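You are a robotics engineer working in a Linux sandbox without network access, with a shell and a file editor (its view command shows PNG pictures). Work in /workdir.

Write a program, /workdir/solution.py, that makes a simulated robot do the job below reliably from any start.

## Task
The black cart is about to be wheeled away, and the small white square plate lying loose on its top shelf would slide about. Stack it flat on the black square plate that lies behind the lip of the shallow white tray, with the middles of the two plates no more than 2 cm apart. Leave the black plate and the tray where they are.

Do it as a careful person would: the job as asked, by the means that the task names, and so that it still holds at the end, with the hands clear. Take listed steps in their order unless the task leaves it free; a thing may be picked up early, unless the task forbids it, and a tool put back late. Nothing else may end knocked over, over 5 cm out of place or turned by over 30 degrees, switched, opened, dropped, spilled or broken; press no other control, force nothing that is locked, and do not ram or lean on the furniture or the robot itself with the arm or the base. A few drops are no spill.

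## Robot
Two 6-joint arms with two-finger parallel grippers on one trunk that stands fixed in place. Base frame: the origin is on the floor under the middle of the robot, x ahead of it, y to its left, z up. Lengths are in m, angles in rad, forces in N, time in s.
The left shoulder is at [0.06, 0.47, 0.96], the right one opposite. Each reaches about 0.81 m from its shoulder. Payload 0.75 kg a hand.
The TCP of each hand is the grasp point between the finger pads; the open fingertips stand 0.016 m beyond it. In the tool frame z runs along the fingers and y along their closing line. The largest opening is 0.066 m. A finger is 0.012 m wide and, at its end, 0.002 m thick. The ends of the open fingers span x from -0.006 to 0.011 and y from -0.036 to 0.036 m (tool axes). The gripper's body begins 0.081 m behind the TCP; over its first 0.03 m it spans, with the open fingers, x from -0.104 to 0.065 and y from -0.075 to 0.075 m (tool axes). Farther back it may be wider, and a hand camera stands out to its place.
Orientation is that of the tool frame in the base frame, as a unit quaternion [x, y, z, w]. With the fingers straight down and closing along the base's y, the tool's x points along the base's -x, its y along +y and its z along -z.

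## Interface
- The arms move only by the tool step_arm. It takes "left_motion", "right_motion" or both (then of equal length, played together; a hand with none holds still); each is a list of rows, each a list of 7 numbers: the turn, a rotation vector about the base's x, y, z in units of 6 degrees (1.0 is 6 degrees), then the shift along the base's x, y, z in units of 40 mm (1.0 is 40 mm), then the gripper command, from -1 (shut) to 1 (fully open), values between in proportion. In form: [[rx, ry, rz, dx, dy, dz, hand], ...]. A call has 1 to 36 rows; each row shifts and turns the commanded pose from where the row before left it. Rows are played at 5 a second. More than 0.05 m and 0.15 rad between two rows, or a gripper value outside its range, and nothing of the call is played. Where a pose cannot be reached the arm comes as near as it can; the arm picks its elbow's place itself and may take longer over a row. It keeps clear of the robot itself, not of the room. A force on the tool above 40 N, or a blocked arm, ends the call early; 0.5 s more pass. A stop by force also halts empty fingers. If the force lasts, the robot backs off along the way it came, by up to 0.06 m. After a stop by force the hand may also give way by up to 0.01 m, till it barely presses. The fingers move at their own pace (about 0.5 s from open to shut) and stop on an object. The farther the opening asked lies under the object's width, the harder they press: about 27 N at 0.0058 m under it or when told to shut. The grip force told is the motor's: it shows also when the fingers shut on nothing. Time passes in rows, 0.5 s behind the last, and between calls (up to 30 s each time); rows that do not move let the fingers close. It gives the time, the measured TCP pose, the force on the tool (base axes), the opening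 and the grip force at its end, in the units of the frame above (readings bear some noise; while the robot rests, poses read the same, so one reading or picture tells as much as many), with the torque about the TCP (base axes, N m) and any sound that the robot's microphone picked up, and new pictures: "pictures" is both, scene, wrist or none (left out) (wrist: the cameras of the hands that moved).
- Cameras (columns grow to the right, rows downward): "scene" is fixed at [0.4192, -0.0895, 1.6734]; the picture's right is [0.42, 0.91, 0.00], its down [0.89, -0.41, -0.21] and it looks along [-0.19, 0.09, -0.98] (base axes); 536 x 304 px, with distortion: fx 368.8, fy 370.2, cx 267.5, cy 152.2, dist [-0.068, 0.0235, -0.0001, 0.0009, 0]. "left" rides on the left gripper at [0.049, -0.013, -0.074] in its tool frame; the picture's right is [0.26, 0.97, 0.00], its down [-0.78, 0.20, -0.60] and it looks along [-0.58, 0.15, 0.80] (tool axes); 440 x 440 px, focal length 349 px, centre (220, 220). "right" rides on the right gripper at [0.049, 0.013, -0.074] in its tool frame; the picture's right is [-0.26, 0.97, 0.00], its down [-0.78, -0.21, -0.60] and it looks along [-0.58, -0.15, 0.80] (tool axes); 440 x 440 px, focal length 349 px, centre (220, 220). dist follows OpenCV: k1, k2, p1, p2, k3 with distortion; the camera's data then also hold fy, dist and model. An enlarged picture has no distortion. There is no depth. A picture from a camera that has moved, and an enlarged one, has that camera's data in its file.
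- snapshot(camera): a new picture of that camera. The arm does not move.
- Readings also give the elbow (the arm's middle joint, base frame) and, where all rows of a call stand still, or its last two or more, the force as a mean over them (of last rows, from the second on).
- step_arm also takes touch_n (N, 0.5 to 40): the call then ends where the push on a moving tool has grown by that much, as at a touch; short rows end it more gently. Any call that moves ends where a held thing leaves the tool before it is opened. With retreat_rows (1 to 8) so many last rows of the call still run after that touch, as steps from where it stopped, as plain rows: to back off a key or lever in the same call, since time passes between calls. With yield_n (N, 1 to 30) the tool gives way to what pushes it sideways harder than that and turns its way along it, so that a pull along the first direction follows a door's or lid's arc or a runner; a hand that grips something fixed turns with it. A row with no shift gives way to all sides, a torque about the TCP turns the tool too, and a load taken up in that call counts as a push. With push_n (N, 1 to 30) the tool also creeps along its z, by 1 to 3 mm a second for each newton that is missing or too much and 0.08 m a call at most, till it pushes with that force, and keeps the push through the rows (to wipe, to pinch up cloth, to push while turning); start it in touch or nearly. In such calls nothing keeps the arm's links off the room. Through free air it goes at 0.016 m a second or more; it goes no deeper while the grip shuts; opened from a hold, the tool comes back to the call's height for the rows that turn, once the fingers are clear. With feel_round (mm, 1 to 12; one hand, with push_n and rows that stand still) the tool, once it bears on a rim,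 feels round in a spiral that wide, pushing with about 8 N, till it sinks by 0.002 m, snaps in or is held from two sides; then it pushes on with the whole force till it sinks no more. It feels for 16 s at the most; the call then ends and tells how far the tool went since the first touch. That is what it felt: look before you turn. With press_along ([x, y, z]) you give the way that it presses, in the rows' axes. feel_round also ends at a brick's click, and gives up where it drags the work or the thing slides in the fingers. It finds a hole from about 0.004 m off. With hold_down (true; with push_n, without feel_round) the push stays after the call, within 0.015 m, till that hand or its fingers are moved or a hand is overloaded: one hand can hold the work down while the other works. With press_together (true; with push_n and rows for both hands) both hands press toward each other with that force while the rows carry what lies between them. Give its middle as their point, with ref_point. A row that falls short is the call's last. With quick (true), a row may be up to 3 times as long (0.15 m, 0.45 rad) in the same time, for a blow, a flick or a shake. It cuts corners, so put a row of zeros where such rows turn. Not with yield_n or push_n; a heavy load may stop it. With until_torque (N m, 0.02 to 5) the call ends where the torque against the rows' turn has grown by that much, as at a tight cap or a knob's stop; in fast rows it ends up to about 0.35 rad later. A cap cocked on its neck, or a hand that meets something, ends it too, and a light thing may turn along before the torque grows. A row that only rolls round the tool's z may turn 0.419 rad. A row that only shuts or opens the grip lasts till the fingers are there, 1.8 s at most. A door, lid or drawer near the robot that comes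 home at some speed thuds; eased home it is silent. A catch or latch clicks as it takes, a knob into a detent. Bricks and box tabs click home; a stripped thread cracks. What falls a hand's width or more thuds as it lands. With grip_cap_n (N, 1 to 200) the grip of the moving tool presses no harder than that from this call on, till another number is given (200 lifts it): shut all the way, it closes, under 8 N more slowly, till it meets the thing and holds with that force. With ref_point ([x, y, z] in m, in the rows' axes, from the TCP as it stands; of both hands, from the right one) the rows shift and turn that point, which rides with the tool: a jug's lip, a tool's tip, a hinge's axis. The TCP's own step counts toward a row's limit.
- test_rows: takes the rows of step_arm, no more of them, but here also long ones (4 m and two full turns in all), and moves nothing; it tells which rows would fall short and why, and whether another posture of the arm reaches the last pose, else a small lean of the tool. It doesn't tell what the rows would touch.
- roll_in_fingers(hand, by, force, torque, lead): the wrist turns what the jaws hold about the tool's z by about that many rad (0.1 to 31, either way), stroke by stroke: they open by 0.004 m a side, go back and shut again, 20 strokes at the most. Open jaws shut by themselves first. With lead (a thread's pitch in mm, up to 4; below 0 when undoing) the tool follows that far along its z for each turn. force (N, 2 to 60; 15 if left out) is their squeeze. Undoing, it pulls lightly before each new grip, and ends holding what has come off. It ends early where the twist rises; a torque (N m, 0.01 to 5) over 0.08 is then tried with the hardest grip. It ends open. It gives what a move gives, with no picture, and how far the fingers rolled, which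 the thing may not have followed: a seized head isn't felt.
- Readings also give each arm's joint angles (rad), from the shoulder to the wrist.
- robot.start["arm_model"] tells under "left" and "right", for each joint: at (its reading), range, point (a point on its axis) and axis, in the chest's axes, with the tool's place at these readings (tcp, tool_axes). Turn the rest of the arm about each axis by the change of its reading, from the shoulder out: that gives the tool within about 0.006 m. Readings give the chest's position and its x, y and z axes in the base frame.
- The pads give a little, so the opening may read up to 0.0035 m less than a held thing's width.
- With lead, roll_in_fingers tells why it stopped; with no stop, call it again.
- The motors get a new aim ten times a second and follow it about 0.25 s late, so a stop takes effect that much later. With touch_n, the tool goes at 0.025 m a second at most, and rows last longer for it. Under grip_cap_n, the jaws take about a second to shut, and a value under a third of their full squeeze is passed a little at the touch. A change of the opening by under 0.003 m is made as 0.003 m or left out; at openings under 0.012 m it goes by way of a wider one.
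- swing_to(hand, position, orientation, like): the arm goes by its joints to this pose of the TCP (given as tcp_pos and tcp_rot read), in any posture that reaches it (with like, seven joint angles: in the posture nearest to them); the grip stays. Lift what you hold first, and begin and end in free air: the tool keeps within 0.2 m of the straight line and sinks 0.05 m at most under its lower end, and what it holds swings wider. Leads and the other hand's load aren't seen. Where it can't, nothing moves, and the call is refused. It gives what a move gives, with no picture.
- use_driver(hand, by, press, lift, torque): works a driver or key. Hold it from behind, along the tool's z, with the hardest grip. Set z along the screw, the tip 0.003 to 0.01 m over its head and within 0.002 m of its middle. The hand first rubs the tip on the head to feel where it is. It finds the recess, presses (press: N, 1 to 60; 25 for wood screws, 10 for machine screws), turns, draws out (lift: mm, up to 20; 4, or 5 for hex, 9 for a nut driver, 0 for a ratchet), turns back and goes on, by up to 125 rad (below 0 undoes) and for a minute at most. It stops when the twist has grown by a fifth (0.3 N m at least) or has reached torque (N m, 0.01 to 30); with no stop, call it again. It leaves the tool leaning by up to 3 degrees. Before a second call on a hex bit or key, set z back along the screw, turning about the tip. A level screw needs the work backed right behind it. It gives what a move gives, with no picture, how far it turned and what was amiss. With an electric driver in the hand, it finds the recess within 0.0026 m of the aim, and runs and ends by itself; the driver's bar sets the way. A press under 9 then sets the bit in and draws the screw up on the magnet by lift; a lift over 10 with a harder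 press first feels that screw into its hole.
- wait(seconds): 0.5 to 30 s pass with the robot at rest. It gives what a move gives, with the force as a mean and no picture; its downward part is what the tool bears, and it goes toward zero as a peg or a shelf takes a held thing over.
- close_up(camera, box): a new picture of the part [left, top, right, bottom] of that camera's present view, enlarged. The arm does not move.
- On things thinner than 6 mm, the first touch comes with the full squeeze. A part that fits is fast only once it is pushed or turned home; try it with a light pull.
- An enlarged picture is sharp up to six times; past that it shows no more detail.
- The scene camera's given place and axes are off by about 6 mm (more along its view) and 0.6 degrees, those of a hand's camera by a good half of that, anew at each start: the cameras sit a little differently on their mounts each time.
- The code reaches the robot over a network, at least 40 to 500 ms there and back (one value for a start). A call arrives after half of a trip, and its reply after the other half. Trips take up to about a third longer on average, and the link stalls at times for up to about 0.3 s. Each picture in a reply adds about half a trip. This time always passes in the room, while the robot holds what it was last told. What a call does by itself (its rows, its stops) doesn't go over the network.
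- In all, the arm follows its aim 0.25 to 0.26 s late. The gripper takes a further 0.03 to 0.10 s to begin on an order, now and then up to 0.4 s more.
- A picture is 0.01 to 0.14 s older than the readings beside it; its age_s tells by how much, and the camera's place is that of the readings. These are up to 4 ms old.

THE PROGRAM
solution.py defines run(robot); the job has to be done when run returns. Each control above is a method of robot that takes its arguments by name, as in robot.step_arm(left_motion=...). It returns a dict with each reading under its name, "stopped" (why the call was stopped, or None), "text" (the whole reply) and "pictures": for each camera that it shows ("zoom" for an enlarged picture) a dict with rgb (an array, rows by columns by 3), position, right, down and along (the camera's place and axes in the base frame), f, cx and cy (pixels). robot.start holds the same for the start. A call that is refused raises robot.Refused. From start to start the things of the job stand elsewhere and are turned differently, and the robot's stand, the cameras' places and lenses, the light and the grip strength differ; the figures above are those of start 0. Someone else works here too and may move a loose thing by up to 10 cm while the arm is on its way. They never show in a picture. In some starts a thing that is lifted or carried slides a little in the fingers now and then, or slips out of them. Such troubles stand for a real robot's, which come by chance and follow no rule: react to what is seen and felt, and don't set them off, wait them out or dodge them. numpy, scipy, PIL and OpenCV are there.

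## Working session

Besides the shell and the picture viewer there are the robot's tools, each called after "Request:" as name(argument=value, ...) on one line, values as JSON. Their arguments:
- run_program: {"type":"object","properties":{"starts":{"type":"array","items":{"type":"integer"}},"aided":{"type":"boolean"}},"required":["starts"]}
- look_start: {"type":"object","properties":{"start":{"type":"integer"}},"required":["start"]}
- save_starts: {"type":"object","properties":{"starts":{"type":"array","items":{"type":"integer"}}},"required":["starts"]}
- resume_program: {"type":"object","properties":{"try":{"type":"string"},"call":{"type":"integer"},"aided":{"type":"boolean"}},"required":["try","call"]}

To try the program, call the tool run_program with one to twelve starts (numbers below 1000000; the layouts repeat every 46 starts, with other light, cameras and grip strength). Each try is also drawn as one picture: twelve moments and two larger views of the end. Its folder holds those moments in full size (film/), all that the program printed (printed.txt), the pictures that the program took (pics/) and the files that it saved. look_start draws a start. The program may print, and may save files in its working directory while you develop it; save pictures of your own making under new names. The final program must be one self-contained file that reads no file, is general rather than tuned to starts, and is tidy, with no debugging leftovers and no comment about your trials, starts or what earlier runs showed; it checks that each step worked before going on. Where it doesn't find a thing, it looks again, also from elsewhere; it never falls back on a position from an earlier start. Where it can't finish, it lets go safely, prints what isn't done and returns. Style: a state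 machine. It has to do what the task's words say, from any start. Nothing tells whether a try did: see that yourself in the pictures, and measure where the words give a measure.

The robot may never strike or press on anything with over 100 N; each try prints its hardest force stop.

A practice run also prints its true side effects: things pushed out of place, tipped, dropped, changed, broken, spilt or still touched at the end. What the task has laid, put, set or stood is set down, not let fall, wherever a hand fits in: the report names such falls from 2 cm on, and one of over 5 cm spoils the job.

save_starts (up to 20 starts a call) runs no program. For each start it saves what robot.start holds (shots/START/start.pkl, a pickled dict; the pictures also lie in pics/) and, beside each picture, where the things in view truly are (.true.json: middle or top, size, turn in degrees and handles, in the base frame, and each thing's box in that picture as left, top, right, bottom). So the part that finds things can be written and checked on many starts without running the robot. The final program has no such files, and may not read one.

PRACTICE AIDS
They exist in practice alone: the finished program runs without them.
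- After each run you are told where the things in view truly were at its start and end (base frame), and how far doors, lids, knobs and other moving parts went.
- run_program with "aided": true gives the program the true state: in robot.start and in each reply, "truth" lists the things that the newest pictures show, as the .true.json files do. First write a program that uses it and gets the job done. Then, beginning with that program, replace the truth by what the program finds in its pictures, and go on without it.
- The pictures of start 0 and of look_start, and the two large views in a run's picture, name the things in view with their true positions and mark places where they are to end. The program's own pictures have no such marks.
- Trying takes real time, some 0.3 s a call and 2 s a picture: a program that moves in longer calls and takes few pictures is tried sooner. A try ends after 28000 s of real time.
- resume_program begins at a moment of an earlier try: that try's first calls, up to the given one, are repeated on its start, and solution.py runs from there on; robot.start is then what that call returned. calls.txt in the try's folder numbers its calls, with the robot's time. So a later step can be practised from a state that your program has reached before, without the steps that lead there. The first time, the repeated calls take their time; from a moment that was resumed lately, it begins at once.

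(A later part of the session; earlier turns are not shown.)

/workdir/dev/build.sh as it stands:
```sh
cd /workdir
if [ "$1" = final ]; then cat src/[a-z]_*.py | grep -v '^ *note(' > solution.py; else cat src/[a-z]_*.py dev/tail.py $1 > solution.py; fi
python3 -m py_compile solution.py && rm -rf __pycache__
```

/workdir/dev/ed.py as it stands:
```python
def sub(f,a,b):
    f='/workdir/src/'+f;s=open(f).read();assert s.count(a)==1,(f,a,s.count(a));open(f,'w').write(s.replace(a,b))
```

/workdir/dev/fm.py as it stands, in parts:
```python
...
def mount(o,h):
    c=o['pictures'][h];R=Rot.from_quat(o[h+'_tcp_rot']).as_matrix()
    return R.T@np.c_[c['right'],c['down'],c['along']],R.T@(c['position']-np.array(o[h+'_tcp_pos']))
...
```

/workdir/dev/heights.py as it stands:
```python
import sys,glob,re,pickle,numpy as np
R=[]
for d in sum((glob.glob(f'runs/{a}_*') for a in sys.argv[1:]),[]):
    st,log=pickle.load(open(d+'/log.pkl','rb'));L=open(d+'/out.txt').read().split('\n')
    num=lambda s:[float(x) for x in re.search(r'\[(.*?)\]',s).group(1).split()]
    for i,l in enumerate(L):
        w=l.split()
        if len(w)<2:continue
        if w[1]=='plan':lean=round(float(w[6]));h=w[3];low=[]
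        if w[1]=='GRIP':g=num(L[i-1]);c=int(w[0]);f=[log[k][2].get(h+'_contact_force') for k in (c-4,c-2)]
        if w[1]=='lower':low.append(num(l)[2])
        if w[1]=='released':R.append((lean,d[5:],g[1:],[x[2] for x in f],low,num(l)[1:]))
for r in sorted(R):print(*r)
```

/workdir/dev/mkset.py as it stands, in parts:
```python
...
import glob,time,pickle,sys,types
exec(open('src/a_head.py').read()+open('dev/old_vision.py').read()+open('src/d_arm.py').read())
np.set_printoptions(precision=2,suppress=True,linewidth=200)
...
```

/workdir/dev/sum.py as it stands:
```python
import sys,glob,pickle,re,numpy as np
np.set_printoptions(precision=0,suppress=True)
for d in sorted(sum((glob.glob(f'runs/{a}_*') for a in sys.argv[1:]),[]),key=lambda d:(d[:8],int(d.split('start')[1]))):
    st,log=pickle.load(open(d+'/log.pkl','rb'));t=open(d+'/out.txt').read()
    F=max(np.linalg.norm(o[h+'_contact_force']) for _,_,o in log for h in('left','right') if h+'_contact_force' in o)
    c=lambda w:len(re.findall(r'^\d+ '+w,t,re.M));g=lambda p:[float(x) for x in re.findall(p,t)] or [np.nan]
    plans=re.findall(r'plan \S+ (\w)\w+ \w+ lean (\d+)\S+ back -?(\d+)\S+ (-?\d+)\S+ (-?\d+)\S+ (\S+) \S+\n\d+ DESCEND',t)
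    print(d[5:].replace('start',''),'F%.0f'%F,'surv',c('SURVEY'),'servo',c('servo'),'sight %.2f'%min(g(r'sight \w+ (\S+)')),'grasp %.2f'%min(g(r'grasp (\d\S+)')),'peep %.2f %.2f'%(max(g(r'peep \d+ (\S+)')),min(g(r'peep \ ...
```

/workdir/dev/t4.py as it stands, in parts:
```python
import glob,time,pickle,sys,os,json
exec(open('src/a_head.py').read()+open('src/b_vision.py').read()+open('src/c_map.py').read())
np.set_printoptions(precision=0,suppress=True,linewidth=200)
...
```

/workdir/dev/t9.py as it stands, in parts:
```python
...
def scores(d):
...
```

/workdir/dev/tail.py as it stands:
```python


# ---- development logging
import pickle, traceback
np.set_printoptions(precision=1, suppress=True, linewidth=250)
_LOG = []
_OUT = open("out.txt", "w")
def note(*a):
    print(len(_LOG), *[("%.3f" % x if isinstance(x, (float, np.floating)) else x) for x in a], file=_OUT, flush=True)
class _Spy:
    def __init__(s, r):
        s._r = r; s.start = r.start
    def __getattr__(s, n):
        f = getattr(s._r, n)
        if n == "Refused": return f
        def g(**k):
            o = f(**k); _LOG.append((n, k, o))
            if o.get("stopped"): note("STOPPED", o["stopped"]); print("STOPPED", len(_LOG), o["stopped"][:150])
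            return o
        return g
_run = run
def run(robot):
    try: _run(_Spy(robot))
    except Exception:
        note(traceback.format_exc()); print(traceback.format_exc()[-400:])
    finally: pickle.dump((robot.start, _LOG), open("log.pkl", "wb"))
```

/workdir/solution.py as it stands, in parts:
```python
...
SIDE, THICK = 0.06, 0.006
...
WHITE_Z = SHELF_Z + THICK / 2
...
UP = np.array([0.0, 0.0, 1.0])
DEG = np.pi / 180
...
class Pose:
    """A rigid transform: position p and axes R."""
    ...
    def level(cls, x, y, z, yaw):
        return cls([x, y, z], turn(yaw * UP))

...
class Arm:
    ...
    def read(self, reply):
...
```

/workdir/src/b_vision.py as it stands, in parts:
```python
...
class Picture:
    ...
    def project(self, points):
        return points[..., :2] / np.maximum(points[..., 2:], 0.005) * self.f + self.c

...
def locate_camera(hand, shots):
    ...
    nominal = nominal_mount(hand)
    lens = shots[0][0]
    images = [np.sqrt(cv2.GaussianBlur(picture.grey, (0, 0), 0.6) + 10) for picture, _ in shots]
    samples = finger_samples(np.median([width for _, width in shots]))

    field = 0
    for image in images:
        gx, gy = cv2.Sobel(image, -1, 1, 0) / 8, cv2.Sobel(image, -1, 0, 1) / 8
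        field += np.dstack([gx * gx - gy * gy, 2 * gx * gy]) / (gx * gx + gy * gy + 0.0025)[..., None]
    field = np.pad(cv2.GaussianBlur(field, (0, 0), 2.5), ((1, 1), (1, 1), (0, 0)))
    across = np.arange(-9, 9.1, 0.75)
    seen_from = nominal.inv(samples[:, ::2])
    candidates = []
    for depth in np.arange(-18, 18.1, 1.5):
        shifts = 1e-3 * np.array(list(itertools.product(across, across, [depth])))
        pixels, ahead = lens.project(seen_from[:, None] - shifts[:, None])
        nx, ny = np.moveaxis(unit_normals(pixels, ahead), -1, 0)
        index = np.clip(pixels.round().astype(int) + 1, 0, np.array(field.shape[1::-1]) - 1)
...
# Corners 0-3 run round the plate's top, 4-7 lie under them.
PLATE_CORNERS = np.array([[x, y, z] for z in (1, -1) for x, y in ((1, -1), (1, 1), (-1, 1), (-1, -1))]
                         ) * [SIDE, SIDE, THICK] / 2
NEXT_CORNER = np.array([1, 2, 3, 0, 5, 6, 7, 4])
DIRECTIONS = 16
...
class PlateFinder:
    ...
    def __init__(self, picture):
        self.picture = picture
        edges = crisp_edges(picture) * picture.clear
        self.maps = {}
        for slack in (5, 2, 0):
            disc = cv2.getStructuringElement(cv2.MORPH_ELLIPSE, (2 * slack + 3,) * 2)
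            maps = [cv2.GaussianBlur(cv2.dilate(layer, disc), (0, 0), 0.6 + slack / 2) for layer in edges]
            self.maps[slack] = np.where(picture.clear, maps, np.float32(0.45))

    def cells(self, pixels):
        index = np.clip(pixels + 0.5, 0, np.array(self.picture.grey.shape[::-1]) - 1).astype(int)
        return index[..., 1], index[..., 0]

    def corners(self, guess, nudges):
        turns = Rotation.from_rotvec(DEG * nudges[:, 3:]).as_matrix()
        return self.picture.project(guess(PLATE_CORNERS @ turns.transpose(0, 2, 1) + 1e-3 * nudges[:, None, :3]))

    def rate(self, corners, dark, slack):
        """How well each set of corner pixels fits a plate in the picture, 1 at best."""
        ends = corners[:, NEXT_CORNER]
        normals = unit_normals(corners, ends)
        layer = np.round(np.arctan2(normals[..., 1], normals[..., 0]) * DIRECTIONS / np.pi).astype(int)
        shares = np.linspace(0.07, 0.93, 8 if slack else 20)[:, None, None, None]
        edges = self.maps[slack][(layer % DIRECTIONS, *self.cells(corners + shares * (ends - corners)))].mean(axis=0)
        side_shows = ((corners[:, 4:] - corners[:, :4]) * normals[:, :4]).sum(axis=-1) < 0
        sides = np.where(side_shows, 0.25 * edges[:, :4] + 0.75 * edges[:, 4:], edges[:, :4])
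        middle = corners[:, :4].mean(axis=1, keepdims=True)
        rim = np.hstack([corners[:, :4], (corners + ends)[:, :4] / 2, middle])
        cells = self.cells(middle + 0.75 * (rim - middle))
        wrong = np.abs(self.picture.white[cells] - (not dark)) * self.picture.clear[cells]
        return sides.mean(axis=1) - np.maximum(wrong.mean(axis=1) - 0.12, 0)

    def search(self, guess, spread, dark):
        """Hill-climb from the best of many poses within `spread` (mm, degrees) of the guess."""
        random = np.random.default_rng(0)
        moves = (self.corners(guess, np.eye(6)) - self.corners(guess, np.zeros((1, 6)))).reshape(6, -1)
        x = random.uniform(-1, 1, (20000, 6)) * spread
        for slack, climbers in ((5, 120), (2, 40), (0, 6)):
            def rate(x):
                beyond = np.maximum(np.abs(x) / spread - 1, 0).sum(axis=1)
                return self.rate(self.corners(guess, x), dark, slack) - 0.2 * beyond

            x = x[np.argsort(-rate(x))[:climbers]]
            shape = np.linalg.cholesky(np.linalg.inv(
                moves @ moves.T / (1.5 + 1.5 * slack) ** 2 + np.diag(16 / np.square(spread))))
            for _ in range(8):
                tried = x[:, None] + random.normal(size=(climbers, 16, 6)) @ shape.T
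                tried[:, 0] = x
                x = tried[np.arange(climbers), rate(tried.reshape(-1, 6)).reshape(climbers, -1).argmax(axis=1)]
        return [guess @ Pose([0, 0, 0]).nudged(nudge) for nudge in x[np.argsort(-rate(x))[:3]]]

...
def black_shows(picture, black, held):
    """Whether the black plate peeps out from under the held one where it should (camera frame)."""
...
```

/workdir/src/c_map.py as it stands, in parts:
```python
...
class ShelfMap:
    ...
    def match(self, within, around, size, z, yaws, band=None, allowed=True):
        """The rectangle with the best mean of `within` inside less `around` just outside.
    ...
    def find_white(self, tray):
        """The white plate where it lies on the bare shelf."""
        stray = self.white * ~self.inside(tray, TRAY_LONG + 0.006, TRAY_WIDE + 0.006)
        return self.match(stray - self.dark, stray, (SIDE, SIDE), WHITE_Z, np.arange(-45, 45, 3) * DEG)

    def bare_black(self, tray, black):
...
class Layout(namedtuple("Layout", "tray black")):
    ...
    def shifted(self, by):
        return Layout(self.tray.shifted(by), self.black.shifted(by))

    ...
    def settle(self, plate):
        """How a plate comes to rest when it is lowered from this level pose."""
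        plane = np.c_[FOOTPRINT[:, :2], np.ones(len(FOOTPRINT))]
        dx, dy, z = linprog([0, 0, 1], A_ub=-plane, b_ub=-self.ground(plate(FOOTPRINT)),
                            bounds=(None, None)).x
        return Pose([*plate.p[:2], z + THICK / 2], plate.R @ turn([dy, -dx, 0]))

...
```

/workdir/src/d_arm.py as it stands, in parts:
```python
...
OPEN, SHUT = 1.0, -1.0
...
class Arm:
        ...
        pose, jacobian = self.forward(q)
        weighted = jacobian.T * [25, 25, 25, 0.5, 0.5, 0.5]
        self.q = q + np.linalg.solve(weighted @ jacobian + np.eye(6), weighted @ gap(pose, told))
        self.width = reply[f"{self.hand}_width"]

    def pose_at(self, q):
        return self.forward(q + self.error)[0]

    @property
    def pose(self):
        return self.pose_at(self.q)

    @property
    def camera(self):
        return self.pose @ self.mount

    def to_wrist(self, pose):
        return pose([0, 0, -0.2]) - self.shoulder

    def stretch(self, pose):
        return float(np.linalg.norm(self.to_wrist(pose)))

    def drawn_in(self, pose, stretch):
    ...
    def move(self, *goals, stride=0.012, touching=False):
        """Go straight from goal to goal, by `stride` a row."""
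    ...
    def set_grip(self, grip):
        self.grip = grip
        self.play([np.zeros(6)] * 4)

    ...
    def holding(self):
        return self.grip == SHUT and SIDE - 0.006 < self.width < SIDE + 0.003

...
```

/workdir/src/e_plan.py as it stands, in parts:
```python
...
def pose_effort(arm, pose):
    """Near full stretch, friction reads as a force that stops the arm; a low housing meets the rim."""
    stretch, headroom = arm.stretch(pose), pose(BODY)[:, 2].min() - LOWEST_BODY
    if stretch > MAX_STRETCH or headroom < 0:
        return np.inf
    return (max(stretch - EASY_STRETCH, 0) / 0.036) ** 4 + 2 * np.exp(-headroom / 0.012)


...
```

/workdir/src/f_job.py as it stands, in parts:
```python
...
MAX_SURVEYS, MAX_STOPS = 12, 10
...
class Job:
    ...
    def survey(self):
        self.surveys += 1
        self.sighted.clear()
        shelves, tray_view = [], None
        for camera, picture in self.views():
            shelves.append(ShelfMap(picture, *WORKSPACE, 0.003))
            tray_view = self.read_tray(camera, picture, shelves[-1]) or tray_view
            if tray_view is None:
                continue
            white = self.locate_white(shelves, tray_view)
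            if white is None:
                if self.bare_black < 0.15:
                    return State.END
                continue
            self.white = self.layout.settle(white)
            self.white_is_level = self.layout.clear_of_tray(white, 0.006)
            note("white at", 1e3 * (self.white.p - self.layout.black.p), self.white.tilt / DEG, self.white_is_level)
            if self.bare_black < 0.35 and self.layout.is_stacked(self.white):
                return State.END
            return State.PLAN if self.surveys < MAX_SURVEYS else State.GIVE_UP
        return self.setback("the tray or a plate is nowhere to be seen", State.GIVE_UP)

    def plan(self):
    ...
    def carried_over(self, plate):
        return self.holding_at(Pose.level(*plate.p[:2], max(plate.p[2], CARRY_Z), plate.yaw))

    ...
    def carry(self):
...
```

Request:
run_program(starts=[54,100,146,192,79,125,171,217,105,67])

```text
start 54: the program ran to its end; ended at 144 s after 71 calls; force stops 0; side effects: none; picture: runs/017_start54/film.png
truly, at the start (base frame, m): plastic specimen middle [0.564, 0.02, 0.853], turned 0.0 degrees; plastic specimen middle [0.622, -0.13, 0.857], turned 2.0 degrees; specimen tray middle [0.584, -0.13, 0.856], turned 0.0 degrees; led driver middle [0.579, -0.314, 0.869], turned -8.0 degrees; power supply middle [0.574, -0.47, 0.871], turned -2.0 degrees
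truly, at the end (base frame, m): plastic specimen middle [0.623, -0.132, 0.863], turned -78.0 degrees; plastic specimen middle [0.622, -0.133, 0.857], turned 2.0 degrees; specimen tray middle [0.584, -0.133, 0.856], turned 0.0 degrees; power supply middle [0.574, -0.473, 0.871], turned -2.0 degrees; led driver middle [0.579, -0.317, 0.869], turned -8.0 degrees

start 100: the program ran to its end; ended at 123 s after 62 calls; force stops 0; side effects: none; picture: runs/017_start100/film.png
truly, at the start (base frame, m): plastic specimen middle [0.564, 0.02, 0.853], turned 0.0 degrees; plastic specimen middle [0.622, -0.13, 0.857], turned 2.0 degrees; specimen tray middle [0.584, -0.13, 0.856], turned 0.0 degrees; led driver middle [0.579, -0.314, 0.869], turned -8.0 degrees
truly, at the end (base frame, m): plastic specimen middle [0.622, -0.13, 0.863], turned -78.0 degrees; plastic specimen middle [0.622, -0.13, 0.857], turned 2.0 degrees; specimen tray middle [0.584, -0.131, 0.856], turned 0.0 degrees; power supply middle [0.574, -0.471, 0.871], turned -2.0 degrees; led driver middle [0.579, -0.314, 0.869], turned -8.0 degrees

start 146: the program ran to its end; ended at 100 s after 60 calls; force stops 0; side effects: none; picture: runs/017_start146/film.png
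truly, at the start (base frame, m): plastic specimen middle [0.564, 0.02, 0.853], turned 0.0 degrees; plastic specimen middle [0.622, -0.13, 0.857], turned 2.0 degrees; specimen tray middle [0.584, -0.13, 0.856], turned 0.0 degrees; led driver middle [0.579, -0.314, 0.869], turned -8.0 degrees; power supply middle [0.574, -0.47, 0.871], turned -2.0 degrees
truly, at the end (base frame, m): plastic specimen middle [0.624, -0.129, 0.863], turned -78.0 degrees; plastic specimen middle [0.622, -0.129, 0.857], turned 2.0 degrees; specimen tray middle [0.584, -0.129, 0.856], turned 0.0 degrees; power supply middle [0.574, -0.469, 0.871], turned -2.0 degrees; led driver middle [0.579, -0.313, 0.869], turned -8.0 degrees

start 192: the program ran to its end; ended at 125 s after 66 calls; force stops 0; side effects: none; picture: runs/017_start192/film.png
truly, at the start (base frame, m): plastic specimen middle [0.564, 0.02, 0.853], turned 0.0 degrees; plastic specimen middle [0.622, -0.13, 0.857], turned 2.0 degrees; specimen tray middle [0.584, -0.13, 0.856], turned 0.0 degrees; led driver middle [0.579, -0.314, 0.869], turned -8.0 degrees; power supply middle [0.574, -0.47, 0.871], turned -2.0 degrees
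truly, at the end (base frame, m): plastic specimen middle [0.622, -0.132, 0.863], turned -78.0 degrees; plastic specimen middle [0.622, -0.132, 0.857], turned 2.0 degrees; specimen tray middle [0.584, -0.132, 0.856], turned 0.0 degrees; power supply middle [0.574, -0.472, 0.871], turned -2.0 degrees; led driver middle [0.579, -0.315, 0.869], turned -8.0 degrees

start 79: the program ran to its end; ended at 103 s after 61 calls; force stops 0; side effects: none; picture: runs/017_start79/film.png
truly, at the start (base frame, m): plastic specimen middle [0.569, 0.07, 0.853], turned 0.0 degrees; plastic specimen middle [0.627, -0.08, 0.857], turned 2.0 degrees; specimen tray middle [0.589, -0.08, 0.856], turned 0.0 degrees; led driver middle [0.584, -0.264, 0.869], turned -8.0 degrees; power supply middle [0.579, -0.42, 0.871], turned -2.0 degrees
truly, at the end (base frame, m): plastic specimen middle [0.631, -0.081, 0.863], turned -70.0 degrees; plastic specimen middle [0.627, -0.08, 0.857], turned 2.0 degrees; specimen tray middle [0.589, -0.08, 0.856], turned 0.0 degrees; power supply middle [0.579, -0.42, 0.871], turned -2.0 degrees

start 125: the program ran to its end; ended at 92 s after 58 calls; force stops 0; side effects: none; picture: runs/017_start125/film.png
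truly, at the start (base frame, m): plastic specimen middle [0.569, 0.07, 0.853], turned 0.0 degrees; plastic specimen middle [0.627, -0.08, 0.857], turned 2.0 degrees; specimen tray middle [0.589, -0.08, 0.856], turned 0.0 degrees; led driver middle [0.584, -0.264, 0.869], turned -8.0 degrees; power supply middle [0.579, -0.42, 0.871], turned -2.0 degrees
truly, at the end (base frame, m): plastic specimen middle [0.63, -0.079, 0.863], turned -69.0 degrees; plastic specimen middle [0.627, -0.08, 0.857], turned 2.0 degrees; specimen tray middle [0.589, -0.08, 0.856], turned 0.0 degrees; power supply middle [0.579, -0.42, 0.871], turned -2.0 degrees

start 171: the program ran to its end; ended at 103 s after 61 calls; force stops 0; side effects: none; picture: runs/017_start171/film.png
truly, at the start (base frame, m): plastic specimen middle [0.569, 0.07, 0.853], turned 0.0 degrees; plastic specimen middle [0.627, -0.08, 0.857], turned 2.0 degrees; specimen tray middle [0.589, -0.08, 0.856], turned 0.0 degrees; led driver middle [0.584, -0.264, 0.869], turned -8.0 degrees; power supply middle [0.579, -0.42, 0.871], turned -2.0 degrees
truly, at the end (base frame, m): plastic specimen middle [0.629, -0.081, 0.863], turned -70.0 degrees; plastic specimen middle [0.627, -0.08, 0.857], turned 2.0 degrees; specimen tray middle [0.589, -0.08, 0.856], turned 0.0 degrees; power supply middle [0.579, -0.42, 0.871], turned -2.0 degrees

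start 217: the program ran to its end; ended at 94 s after 58 calls; force stops 0; side effects: none; picture: runs/017_start217/film.png
truly, at the start (base frame, m): plastic specimen middle [0.569, 0.07, 0.853], turned 0.0 degrees; plastic specimen middle [0.627, -0.08, 0.857], turned 2.0 degrees; specimen tray middle [0.589, -0.08, 0.856], turned 0.0 degrees; led driver middle [0.584, -0.264, 0.869], turned -8.0 degrees; power supply middle [0.579, -0.42, 0.871], turned -2.0 degrees
truly, at the end (base frame, m): plastic specimen middle [0.629, -0.079, 0.863], turned -69.0 degrees; plastic specimen middle [0.628, -0.077, 0.857], turned 2.0 degrees; specimen tray middle [0.589, -0.078, 0.856], turned 0.0 degrees; power supply middle [0.579, -0.418, 0.871], turned -2.0 degrees

start 105: the program ran to its end; ended at 139 s after 71 calls; force stops 0; side effects: none; picture: runs/017_start105/film.png
truly, at the start (base frame, m): plastic specimen middle [0.522, 0.02, 0.853], turned 0.0 degrees; plastic specimen middle [0.58, -0.13, 0.857], turned 2.0 degrees; specimen tray middle [0.542, -0.13, 0.856], turned 0.0 degrees; led driver middle [0.537, -0.314, 0.869], turned -8.0 degrees; power supply middle [0.532, -0.47, 0.871], turned -2.0 degrees
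truly, at the end (base frame, m): plastic specimen middle [0.582, -0.133, 0.863], turned 2.0 degrees; plastic specimen middle [0.58, -0.134, 0.857], turned 2.0 degrees; specimen tray middle [0.542, -0.131, 0.856], turned 0.0 degrees; power supply middle [0.532, -0.471, 0.871], turned -2.0 degrees; led driver middle [0.537, -0.314, 0.869], turned -8.0 degrees

start 67: the program ran to its end; ended at 104 s after 60 calls; force stops 0; side effects: none; picture: runs/017_start67/film.png
truly, at the start (base frame, m): plastic specimen middle [0.533, 0.07, 0.853], turned 0.0 degrees; plastic specimen middle [0.591, -0.08, 0.857], turned 2.0 degrees; specimen tray middle [0.553, -0.08, 0.856], turned 0.0 degrees; led driver middle [0.548, -0.264, 0.869], turned -8.0 degrees; power supply middle [0.543, -0.42, 0.871], turned -2.0 degrees
truly, at the end (base frame, m): plastic specimen middle [0.593, -0.082, 0.863], turned -79.0 degrees; plastic specimen middle [0.591, -0.081, 0.857], turned 2.0 degrees; specimen tray middle [0.553, -0.081, 0.856], turned 0.0 degrees; power supply middle [0.543, -0.421, 0.871], turned -2.0 degrees; led driver middle [0.548, -0.264, 0.869], turned -8.0 degrees
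```

```bash
cd /workdir && python3 dev/sum.py 017; python3 dev/heights.py 017
```

```text
017_54 F32 surv 3 servo 9 sight 0.87 grasp 0.83 peep 0.24 87.83 bare 0.12 [-0.2  1.4  6. ] ['l 40 15 -3 -45 0.575', 'r 40 8 46 12 0.554'] []
017_67 F28 surv 3 servo 7 sight 0.85 grasp 0.81 peep 0.27 98.80 bare 0.13 [-1.1 -1.4  6. ] ['l 32 0 -3 -45 0.538', 'r 40 8 46 12 0.549'] []
017_79 F33 surv 3 servo 8 sight 0.90 grasp 0.81 peep 0.29 103.64 bare 0.17 [ 0.9 -0.6  6. ] ['l 36 15 -2 -45 0.550', 'r 40 15 45 20 0.578'] []
017_100 F28 surv 3 servo 8 sight 0.88 grasp 0.81 peep 0.27 84.27 bare 0.16 [-1.1  0.2  6. ] ['l 40 15 -3 -45 0.574', 'r 40 8 46 12 0.552'] []
017_105 F27 surv 3 servo 6 sight 0.91 grasp 0.81 peep 0.21 187.16 bare 0.06 [-0.1 -1.   6. ] ['l 36 15 -88 -45 0.562', 'r 32 8 43 3 0.544'] []
017_125 F33 surv 3 servo 6 sight 0.92 grasp 0.80 peep 0.26 80.86 bare 0.17 [ 2.8 -0.3  6. ] ['l 36 15 -2 -45 0.550', 'r 40 15 45 20 0.577'] []
017_146 F31 surv 3 servo 7 sight 0.85 grasp 0.80 peep 0.27 104.66 bare 0.11 [1.4 0.5 6. ] ['l 40 15 -3 -45 0.575', 'r 40 8 47 13 0.555'] []
017_171 F33 surv 3 servo 8 sight 0.90 grasp 0.82 peep 0.34 131.18 bare 0.20 [0.5 0.1 6. ] ['l 36 15 -2 -45 0.550', 'r 40 15 45 20 0.576'] []
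017_192 F32 surv 3 servo 11 sight 0.89 grasp 0.81 peep 0.24 108.52 bare 0.13 [-1.8  0.5  6. ] ['l 40 15 -3 -45 0.575', 'r 40 8 46 12 0.555'] []
017_217 F33 surv 3 servo 6 sight 0.91 grasp 0.81 peep 0.31 101.86 bare 0.10 [ 1.3 -1.7  6. ] ['l 36 15 -2 -45 0.550', 'r 40 15 45 20 0.577'] []
32 017_start105 [0.7, -0.1] [-0.8, 7.5] [1.6, 1.0, 0.2, 0.4] [0.7, 0.5]
32 017_start67 [0.1, 0.4] [-1.9, 6.2] [3.2, 2.3, 2.5] [0.4, 3.6]
36 017_start105 [-1.1, -0.1] [1.3, 6.3] [2.3, 2.2] [0.4, 2.0]
36 017_start125 [0.2, -0.1] [2.4, 7.3] [2.4, 2.1] [0.9, 2.5]
36 017_start171 [0.6, 0.2] [-3.3, 5.2] [2.2, 2.3] [-0.2, 2.3]
36 017_start217 [-0.6, 0.1] [1.0, 5.6] [2.3, 2.0] [1.6, 2.4]
36 017_start79 [-0.8, -0.1] [-8.1, 8.3] [2.4, 2.1] [0.5, 2.3]
40 017_start100 [0.2, -0.0] [-0.2, 9.5] [3.5, 3.7] [0.1, 5.5]
40 017_start100 [1.0, 0.4] [5.2, 4.5] [2.1, 0.3, 0.2] [0.7, 0.0]
40 017_start125 [1.0, 0.1] [-0.4, 6.7] [1.4, 0.8, 0.9] [-0.3, 1.4]
40 017_start146 [0.2, 0.3] [-0.1, 7.3] [0.6, 0.5] [0.3, 0.9]
40 017_start146 [2.1, 0.2] [-3.9, 6.9] [4.3, 3.5, 4.1] [1.4, 4.2]
40 017_start171 [0.1, 0.3] [6.0, 5.6] [1.0, 0.8] [-1.0, 0.8]
40 017_start192 [1.0, 0.1] [4.7, 7.0] [4.1] [1.3, 3.8]
40 017_start192 [1.7, 0.6] [5.5, 4.9] [1.8, 1.3] [0.9, 1.7]
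40 017_start217 [1.7, 0.1] [-0.8, 7.2] [1.4, 0.3, 0.4] [1.7, 0.7]
40 017_start54 [0.2, 0.3] [0.7, 7.2] [0.2, 0.1] [1.0, 1.0]
40 017_start54 [2.0, -0.0] [-3.4, 9.0] [4.5, 4.3] [0.6, 4.4]
40 017_start67 [-1.3, 0.1] [-0.3, 7.1] [0.5, 0.8] [-0.7, 0.5]
40 017_start79 [0.3, 0.1] [-1.2, 7.6] [0.7, 0.5] [-0.6, 1.6]
```

```bash
cd /workdir && sed -i 's/self.bare_black < 0.35/self.bare_black < 0.28/' src/f_job.py && sh dev/build.sh final && awk 'length>100{print NR": "length}' solution.py | xargs; python3 -m pyflakes solution.py 2>&1 | head; python3 - <<'EOF'
import re,collections
s=open('/workdir/solution.py').read();c=collections.Counter(re.findall(r'[A-Za-z_]\w*',s))
print([n for n in re.findall(r'def (\w+)',s)+re.findall(r'\b([A-Z][A-Z_]+)\b',s)+re.findall(r'self\.(\w+)',s) if c[n]<2])
EOF
sed -n '/^# -* job/,$p' solution.py
```

```text
209: 102 242: 102 281: 106 290: 113 296: 103 298: 117 310: 103 323: 111 425: 103 772: 103 984: 103 1068: 106 1071: 112
python3.13: No module named pyflakes
['__matmul__', '__call__', 'survey', 'sight_goal', 'sight_plate', 'descend', 'lift', 'carry', 'release', 'recover', 'give_up', 'MORPH_ELLIPSE', 'INTER_LINEAR', 'BORDER_CONSTANT']
# --------------------------------------------------------------------- job

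WORKSPACE = (0.55, -0.05), (0.4, 0.7)
CARRY_Z = SHELF_Z + TRAY_HIGH + 0.019
MAX_SURVEYS, MAX_STOPS = 12, 10

State = enum.Enum("State", "SURVEY PLAN SIGHT_GOAL SIGHT_PLATE DESCEND GRIP LIFT "
                           "CARRY LOWER RELEASE RECOVER GIVE_UP END")


class Job:
    """The state machine. Each state has a method of its name that returns the next state."""

    def __init__(self, robot):
        self.robot = robot
        self.arms = [Arm(robot, hand) for hand in SIGN]
        self.layout = self.white = None
        self.bare_black = 1.0
        self.black_is_free = self.white_is_level = False
        self.arm = self.grasp = self.goal = self.free_spot = None
        self.stacks = False
        self.sighted, self.misses = set(), Counter()
        self.surveys = self.stops = self.returns = 0
        self.trouble = None

    def run(self):
        state = State.SURVEY
        while state is not State.END:
            try:
                state = getattr(self, state.name.lower())()
            except (Interrupted, self.robot.Refused) as stop:
                self.trouble = f"a move was stopped ({stop})"
                state = State.RECOVER

    def setback(self, trouble, state=State.SURVEY):
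        self.trouble = trouble
        return state

    # Looking at the whole shelf

    def views(self):
        """Pictures of the shelf with their camera's name: from above first, then from the hands."""
        for spot in PARKING:
            for arm in sorted(self.arms, key=lambda arm: arm is not self.arm):
                arm.park(spot)
            yield "scene", Picture(self.robot.snapshot(camera="scene")["pictures"]["scene"])
        for arm, inward in itertools.product(self.arms, (40, 15, 60)):
            heading = -SIGN[arm.hand] * inward * DEG
            place = arm.shoulder + turn(heading * UP) @ [0.4, 0, 0.11]
            self.travel(arm, Pose(place, hand_axes(heading, -10 * DEG)))
            yield arm.hand, arm.picture()

    def scene_close_up(self, picture, tray):
        around = tray.p + list(itertools.product([-0.12, 0.12], [-0.12, 0.12], [0]))
        pixels = np.clip(picture.project(picture.pose.inv(around)), 0, picture.grey.shape[::-1])
        box = np.r_[pixels.min(axis=0), pixels.max(axis=0)].astype(int).tolist()
        return Picture(self.robot.close_up(camera="scene", box=box)["pictures"]["zoom"])

    def read_tray(self, camera, picture, shelf):
        """Update the layout if the picture shows the tray. Returns a close view of it, or None."""
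        tray = shelf.find_tray(np.arange(-90, 90, 4) * DEG)
        if tray.score < 0.61:
            return None
        if camera == "scene":
            picture = self.scene_close_up(picture, tray.pose)
        shelf = ShelfMap(picture, tray.pose.p, (0.14, 0.14), 0.0015)
        tray = shelf.find_tray(tray.pose.yaw + np.arange(-4, 5) * DEG).pose
        black = shelf.find_black(tray)
        self.black_is_free = black.score > 0.65 and shelf.bare_black(tray, black.pose) > 0.85
        if self.black_is_free:
            self.layout = Layout(tray, black.pose)
        elif self.layout:
            before = self.layout.tray
            tray = Pose.level(*tray.p, before.yaw + wrap(tray.yaw - before.yaw, np.pi))
            self.layout = Layout(tray, tray @ before.inv @ self.layout.black)
        else:
            return None
        self.bare_black = shelf.bare_black(*self.layout)
        return picture

    def locate_white(self, shelves, tray_view):
        """The white plate as a level pose, or None."""
        loose = best_of(shelf.find_white(self.layout.tray) for shelf in shelves)
        if loose.score > 0.77 and self.black_is_free:
            return loose.pose
        likely = loose.pose if loose.score > 0.68 and self.bare_black > 0.5 else None
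        return find_white_on_tray(tray_view, self.layout.tray) or likely

    def survey(self):
        self.surveys += 1
        self.sighted.clear()
        shelves, tray_view = [], None
        for camera, picture in self.views():
            shelves.append(ShelfMap(picture, *WORKSPACE, 0.003))
            tray_view = self.read_tray(camera, picture, shelves[-1]) or tray_view
            if tray_view is None:
                continue
            white = self.locate_white(shelves, tray_view)
            if white is None:
                if self.bare_black < 0.15:
                    return State.END
                continue
            self.white = self.layout.settle(white)
            self.white_is_level = self.layout.clear_of_tray(white, 0.006)
            if self.bare_black < 0.28 and self.layout.is_stacked(self.white):
                return State.END
            return State.PLAN if self.surveys < MAX_SURVEYS else State.GIVE_UP
        return self.setback("the tray or a plate is nowhere to be seen", State.GIVE_UP)

    def plan(self):
        stackers = [arm for arm in self.arms if self.black_is_free or arm.mark]
        plan = plan_job(self.arms, stackers, self.layout, self.white, self.misses)
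        if np.isinf(plan.effort):
            return self.setback("a plate is out of reach", State.GIVE_UP)
        _, self.arm, self.grasp, self.white, self.goal, self.stacks = plan
        if self.stacks and (self.arm, "black") not in self.sighted:
            return State.SIGHT_GOAL
        return State.DESCEND if (self.arm, "white") in self.sighted else State.SIGHT_PLATE

    # Looking from the hand

    def travel(self, arm, pose):
        """Bring the empty hand to a pose over the shelf, with the other one out of its way."""
        for other in self.arms:
            if other is not arm:
                other.park()
        if flat_distance(arm.pose.p, pose.p) > 0.25 or arm.pose.p[2] > TRAVEL_Z:
            ends = [end.shifted(max(TRAVEL_Z - end.p[2], 0) * UP) for end in (arm.pose, pose)]
            arm.move(*(arm.drawn_in(end, EASY_STRETCH + 0.02) for end in ends), stride=0.04)
        arm.move(pose, stride=0.025)

    def sight_goal(self):
        """Fix the black plate's place while the hand is still empty and hides nothing."""
        arm, black = self.arm, self.layout.black.squared_to(self.goal)
        skew = Pose.level(0, 0, 0, self.goal.yaw - black.yaw)
        if self.white_is_level or not arm.mark:
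            for height in (0.056, 0.025):
                self.travel(arm, viewpoint(black @ skew, self.grasp, height))
                black = arm.sight(black, level=True, dark=True)
                if black is None:
                    self.misses[approach_side(arm, self.white)] += 0.5
                    return self.setback("the hand camera does not find the black plate")
            arm.remember(black)
            arm.move(viewpoint(black @ skew, self.grasp, 0.056))
            shift = black.p - self.layout.black.p
            self.layout, self.white = self.layout.shifted(shift), self.white.shifted(shift)
        self.sighted.add((arm, "black"))
        return State.PLAN

    def sight_plate(self):
        self.travel(self.arm, viewpoint(self.white, self.grasp, 0.06))
        white = self.arm.sight(self.white, self.white_is_level)
        if white is None:
            self.misses[approach_side(self.arm, self.white)] += 0.1
            return self.setback("the hand camera does not find the white plate")
        if not self.sighted or not self.white_is_level:
            self.layout = self.layout.shifted((white.p - self.white.p) * [1, 1, 0])
        self.white = white
        self.sighted.add((self.arm, "white"))
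        return State.PLAN

    # Picking up

    def offset_from(self, plate):
        """How the fingertips stand off their grasp of a plate posed so: shift and turn in its axes."""
        target, pose = plate @ self.grasp, self.arm.pose
        return (pose(TIP) - target(TIP)) @ plate.R, gap(target, pose)[3:] @ plate.R

    def descend(self):
        """Line the fingers up just above the plate, then lower them on both sides of it."""
        arm = self.arm
        if np.linalg.norm(self.offset_from(self.white)[1]) > 15 * DEG or arm.pose.p[2] > TRAVEL_Z:
            self.travel(arm, viewpoint(self.white, self.grasp, 0.06))
        arm.move(viewpoint(self.white, self.grasp, 0.022))
        for _ in range(14):
            white = arm.sight(self.white, self.white_is_level)
            if white is None:
                break
            self.white = white
            (along, across, height), twist = self.offset_from(white)
            lined_up = (abs(along) < 0.004 and abs(across) < 0.0014
                        and (np.abs(twist) < np.array([1, 3, 2]) * DEG).all())
            straddles = height < THICK - 0.0015 and abs(across) < 0.0035 and abs(along) < 0.008
            if straddles and height < 0.001:
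                return State.GRIP
            if straddles:
                arm.move(arm.pose.shifted(-(height + 0.001) * UP), stride=0.002, touching=True)
            elif lined_up and height < 0.016:
                arm.move(raised(white, self.grasp, -0.0005), stride=0.004, touching=True)
            elif height < THICK + 0.002:
                arm.move(arm.pose.shifted(0.012 * UP), stride=0.005)
            else:
                arm.move(raised(white, self.grasp, 0.012), stride=0.005)
        self.misses[approach_side(arm, self.white)] += 1
        return self.setback("the fingers do not get down beside the white plate")

    def grip(self):
        self.arm.set_grip(SHUT)
        if not self.arm.holding:
            self.arm.set_grip(OPEN)
            self.misses[approach_side(self.arm, self.white)] += 0.5
            return self.setback("the fingers close on nothing")
        if self.white_is_level or self.free_spot is None:
            self.free_spot = self.white
        self.grasp = self.white.inv @ self.arm.pose
        if self.stacks:
            black = self.layout.black
            self.goal = self.arm.recall().squared_to(black) @ black.inv @ self.goal
        return State.LIFT

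    def check_grasp(self):
        """See how the plate sits in the fingers now. Returns the picture."""
        arm, picture = self.arm, self.arm.picture()
        if not arm.holding:
            raise Interrupted("the white plate left the fingers")
        finder, expected = PlateFinder(picture), arm.mount.inv @ self.grasp.inv
        for spread in ([8, 4, 4, 3, 8, 3], [22, 4, 12, 4, 35, 4]):
            fit = finder.find(expected, spread)
            if fit.score > 0.72:
                self.grasp = (arm.mount @ fit.pose).inv
                break
        return picture

    def holding_at(self, plate):
        """The tool's pose that holds the plate so, or as nearly level as the housing allows.

        A plate that droops then pivots flat in the fingers as it is set down.
        """
        pose = plate @ self.grasp
        upright = Pose(TIP, turn([0, DEG * np.sign(self.grasp.R[0, 2]), 0])) @ Pose(-TIP)
        for _ in range(45):
            if pose(BODY)[:, 2].min() > LOWEST_BODY - 0.004:
                break
            pose = pose @ upright
        return pose

    def carried_over(self, plate):
        return self.holding_at(Pose.level(*plate.p[:2], max(plate.p[2], CARRY_Z), plate.yaw))

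    def lift(self):
        self.arm.move(self.carried_over(self.arm.pose @ self.grasp.inv), stride=0.007)
        self.check_grasp()
        return State.CARRY

    # Putting down

    def carry(self):
        arm = self.arm
        arm.move(self.carried_over(arm.pose @ self.grasp.inv), self.carried_over(self.goal), stride=0.015)
        picture = self.check_grasp()
        black = arm.camera.inv @ self.goal.shifted(-THICK * UP)
        if self.stacks and self.returns < 2 and not black_shows(picture, black, arm.mount.inv @ self.grasp.inv):
            self.returns += 1
            self.goal, self.stacks = self.free_spot.squared_to(self.white), False
            return self.setback("the black plate has been moved", State.CARRY)
        return State.LOWER

    def lower(self):
        """Go down until the hand stays behind its aim, so that the plate is borne."""
        down = self.holding_at(self.goal)
        self.arm.move(down.shifted(0.008 * UP), stride=0.004)
        for height in np.arange(0.0005, -0.012, -0.0015):
            before = self.offset_from(self.goal)[0][2]
            self.arm.move(down.shifted(height * UP), stride=0.003, touching=True)
            reached = self.offset_from(self.goal)[0][2]
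            stalled = abs(before - reached) < 0.0005
            if reached - height > (0.001 if stalled else 0.006):
                break
        if reached > 0.012:
            raise Interrupted("the white plate does not come down")
        return State.RELEASE

    def release(self):
        """Take the weight off the fingertips first, or they drag what they rest on as they open."""
        self.arm.relax()
        self.arm.set_grip(OPEN)
        if self.arm.width < OPENING - 0.002:
            self.arm.set_grip(OPEN)
        self.trouble = "the white plate does not stay on the black one"
        return State.SURVEY

    # Trouble

    def recover(self):
        self.stops += 1
        if self.stops > MAX_STOPS:
            return State.GIVE_UP
        if self.arm and self.arm.holding:
            return State.LIFT
        if self.arm and self.arm.grip == OPEN:
            self.misses[approach_side(self.arm, self.white)] += 1
        return State.SURVEY

    def give_up(self):
        for arm in sorted(self.arms, key=lambda arm: arm is not self.arm):
            for action in (self.let_go, Arm.park):
                try:
                    action(arm)
                except (Interrupted, self.robot.Refused) as stop:
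                    print(f"The {arm.hand} arm was stopped: {stop}")
        print(f"Not done: the white plate is not stacked on the black one, as {self.trouble}.")
        return State.END

    def let_go(self, arm):
        """Set a held plate down on whatever lies under it."""
        if arm.holding:
            plate = arm.pose @ self.grasp.inv
            self.goal = self.layout.settle(Pose.level(*plate.p, plate.yaw))
            try:
                self.lower()
            finally:
                arm.set_grip(OPEN)


def run(robot):
    Job(robot).run()
```

```bash
cd /workdir && PYTHONPATH=dev python3 -B - <<'EOF'
from ed import sub
# logic
sub('f_job.py','''        if self.stacks:
            black = self.layout.black
''','''        if self.stacks and self.black_is_free:
            black = self.layout.black
''')
sub('d_arm.py','self.grip == SHUT and SIDE - 0.006 < self.width < SIDE + 0.003','self.grip == SHUT and self.width > THICK / 2')
sub('f_job.py','''        if not self.arm.holding:
            self.arm.set_grip(OPEN)
''','''        if not SIDE - 0.006 < self.arm.width < SIDE + 0.003:
            self.arm.set_grip(OPEN)
''')
sub('f_job.py','the fingers close on nothing','the fingers do not close on the white plate')
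sub('f_job.py','''        arm.move(self.carried_over(arm.pose @ self.grasp.inv), self.carried_over(self.goal), stride=0.015)
        picture = self.check_grasp()
        black = arm.camera.inv @ self.goal.shifted(-THICK * UP)
        if self.stacks and self.returns < 2 and not black_shows(picture, black, arm.mount.inv @ self.grasp.inv):
            self.returns += 1
''','''        arm.move(self.carried_over(self.held), self.carried_over(self.goal), stride=0.015)
        picture = self.check_grasp()
        black, held = arm.camera.inv @ self.goal.shifted(-THICK * UP), arm.camera.inv @ self.held
        if self.stacks and self.returns < MAX_RETURNS and not black_shows(picture, black, held):
            self.returns += 1
            arm.mark = None
''')
sub('f_job.py','MAX_SURVEYS, MAX_STOPS = 12, 10','MAX_SURVEYS, MAX_STOPS, MAX_RETURNS = 12, 10, 2')
sub('f_job.py','self.carried_over(self.arm.pose @ self.grasp.inv)','self.carried_over(self.held)')
sub('f_job.py','''            plate = arm.pose @ self.grasp.inv
            self.goal = self.layout.settle(Pose.level(*plate.p, plate.yaw))
''','''            self.goal = self.layout.settle(Pose.level(*self.held.p, self.held.yaw))
''')
sub('f_job.py','''    def check_grasp(self):
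''','''    @property
    def held(self):
        """The pose of the plate in the fingers."""
        return self.arm.pose @ self.grasp.inv

    def check_grasp(self):
''')
# wording and layout
sub('f_job.py','''    """The state machine. Each state has a method of its name that returns the next state."""
''','''    """The state machine. Each state has a method of its name that returns the next state.

    Every put-down and every setback leads back to SURVEY, and the job counts as
    done only when that sees the white plate lying on the black one. `misses`
    counts failed approaches by hand and side, so that PLAN tries another.
    """
''')
sub('f_job.py','''WORKSPACE = (0.55, -0.05), (0.4, 0.7)
''','''WORKSPACE = (0.55, -0.05), (0.4, 0.7)  # the middle and half size of the area searched
''')
sub('f_job.py','"""How the fingertips stand off their grasp of a plate posed so: shift and turn in its axes."""','"""The fingertips\' shift and turn from their grasp of a plate posed so, in its axes."""')
sub('f_job.py','''    def survey(self):
''','''    def survey(self):
        """Find the tray and both plates with the hands out of the way."""
''')
sub('f_job.py','''    def plan(self):
''','''    def plan(self):
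        """Choose the hand and its grasp, anew after each closer look."""
''')
sub('f_job.py','''    def carry(self):
''','''    def carry(self):
        """Pass low over the tray's lip, and turn back if the black plate is gone."""
''')
sub('b_vision.py','''        field += np.dstack([gx * gx - gy * gy, 2 * gx * gy]) / (gx * gx + gy * gy + 0.0025)[..., None]
''','''        strength = gx * gx + gy * gy + 0.0025
        field += np.dstack([gx * gx - gy * gy, 2 * gx * gy]) / strength[..., None]
''')
sub('b_vision.py','''PLATE_CORNERS = np.array([[x, y, z] for z in (1, -1) for x, y in ((1, -1), (1, 1), (-1, 1), (-1, -1))]
                         ) * [SIDE, SIDE, THICK] / 2
''','''PLATE_CORNERS = np.array([[x * SIDE / 2, y * SIDE / 2, z * THICK / 2]
                          for z in (1, -1) for x, y in ((1, -1), (1, 1), (-1, 1), (-1, -1))])
''')
sub('b_vision.py','''            maps = [cv2.GaussianBlur(cv2.dilate(layer, disc), (0, 0), 0.6 + slack / 2) for layer in edges]
''','''            maps = [cv2.GaussianBlur(cv2.dilate(layer, disc), (0, 0), 0.6 + slack / 2)
                    for layer in edges]
''')
sub('b_vision.py','''        return self.picture.project(guess(PLATE_CORNERS @ turns.transpose(0, 2, 1) + 1e-3 * nudges[:, None, :3]))
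''','''        corners = PLATE_CORNERS @ turns.transpose(0, 2, 1) + 1e-3 * nudges[:, None, :3]
        return self.picture.project(guess(corners))
''')
sub('b_vision.py','''        layer = np.round(np.arctan2(normals[..., 1], normals[..., 0]) * DIRECTIONS / np.pi).astype(int)
''','''        angles = np.arctan2(normals[..., 1], normals[..., 0])
        layers = np.round(angles * DIRECTIONS / np.pi).astype(int) % DIRECTIONS
''')
sub('b_vision.py','''        edges = self.maps[slack][(layer % DIRECTIONS, *self.cells(corners + shares * (ends - corners)))].mean(axis=0)
''','''        rows, columns = self.cells(corners + shares * (ends - corners))
        edges = self.maps[slack][layers, rows, columns].mean(axis=0)
''')
sub('b_vision.py','''                x = tried[np.arange(climbers), rate(tried.reshape(-1, 6)).reshape(climbers, -1).argmax(axis=1)]
''','''                scores = rate(tried.reshape(-1, 6)).reshape(climbers, -1)
                x = tried[np.arange(climbers), scores.argmax(axis=1)]
''')
sub('c_map.py','''        return self.match(stray - self.dark, stray, (SIDE, SIDE), WHITE_Z, np.arange(-45, 45, 3) * DEG)
''','''        yaws = np.arange(-45, 45, 3) * DEG
        return self.match(stray - self.dark, stray, (SIDE, SIDE), WHITE_Z, yaws)
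''')
sub('e_plan.py','"""Near full stretch, friction reads as a force that stops the arm; a low housing meets the rim."""','"""Grows near full stretch, where friction reads as a force, and with the housing near the rim."""')
sub('e_plan.py','"""Grows near full stretch, where friction reads as a force, and with the housing near the rim."""','"""Grows near full stretch, where friction reads as force, and as the housing nears the rim."""')
EOF
sh dev/build.sh final; awk 'length>100{print NR": "length}' solution.py | xargs
python3 dev/mkextra.py 22=goal:0.0:0.016 23=goal:-0.02:0.0 21=slip:0.8 6=slip:0.88 4=goal:0.0:0.015 20=slip:0.7 27=goal:0.05:0.0 26=slip:0.85 && sh dev/build.sh dev/extra.py
```

```text
315: 103
```

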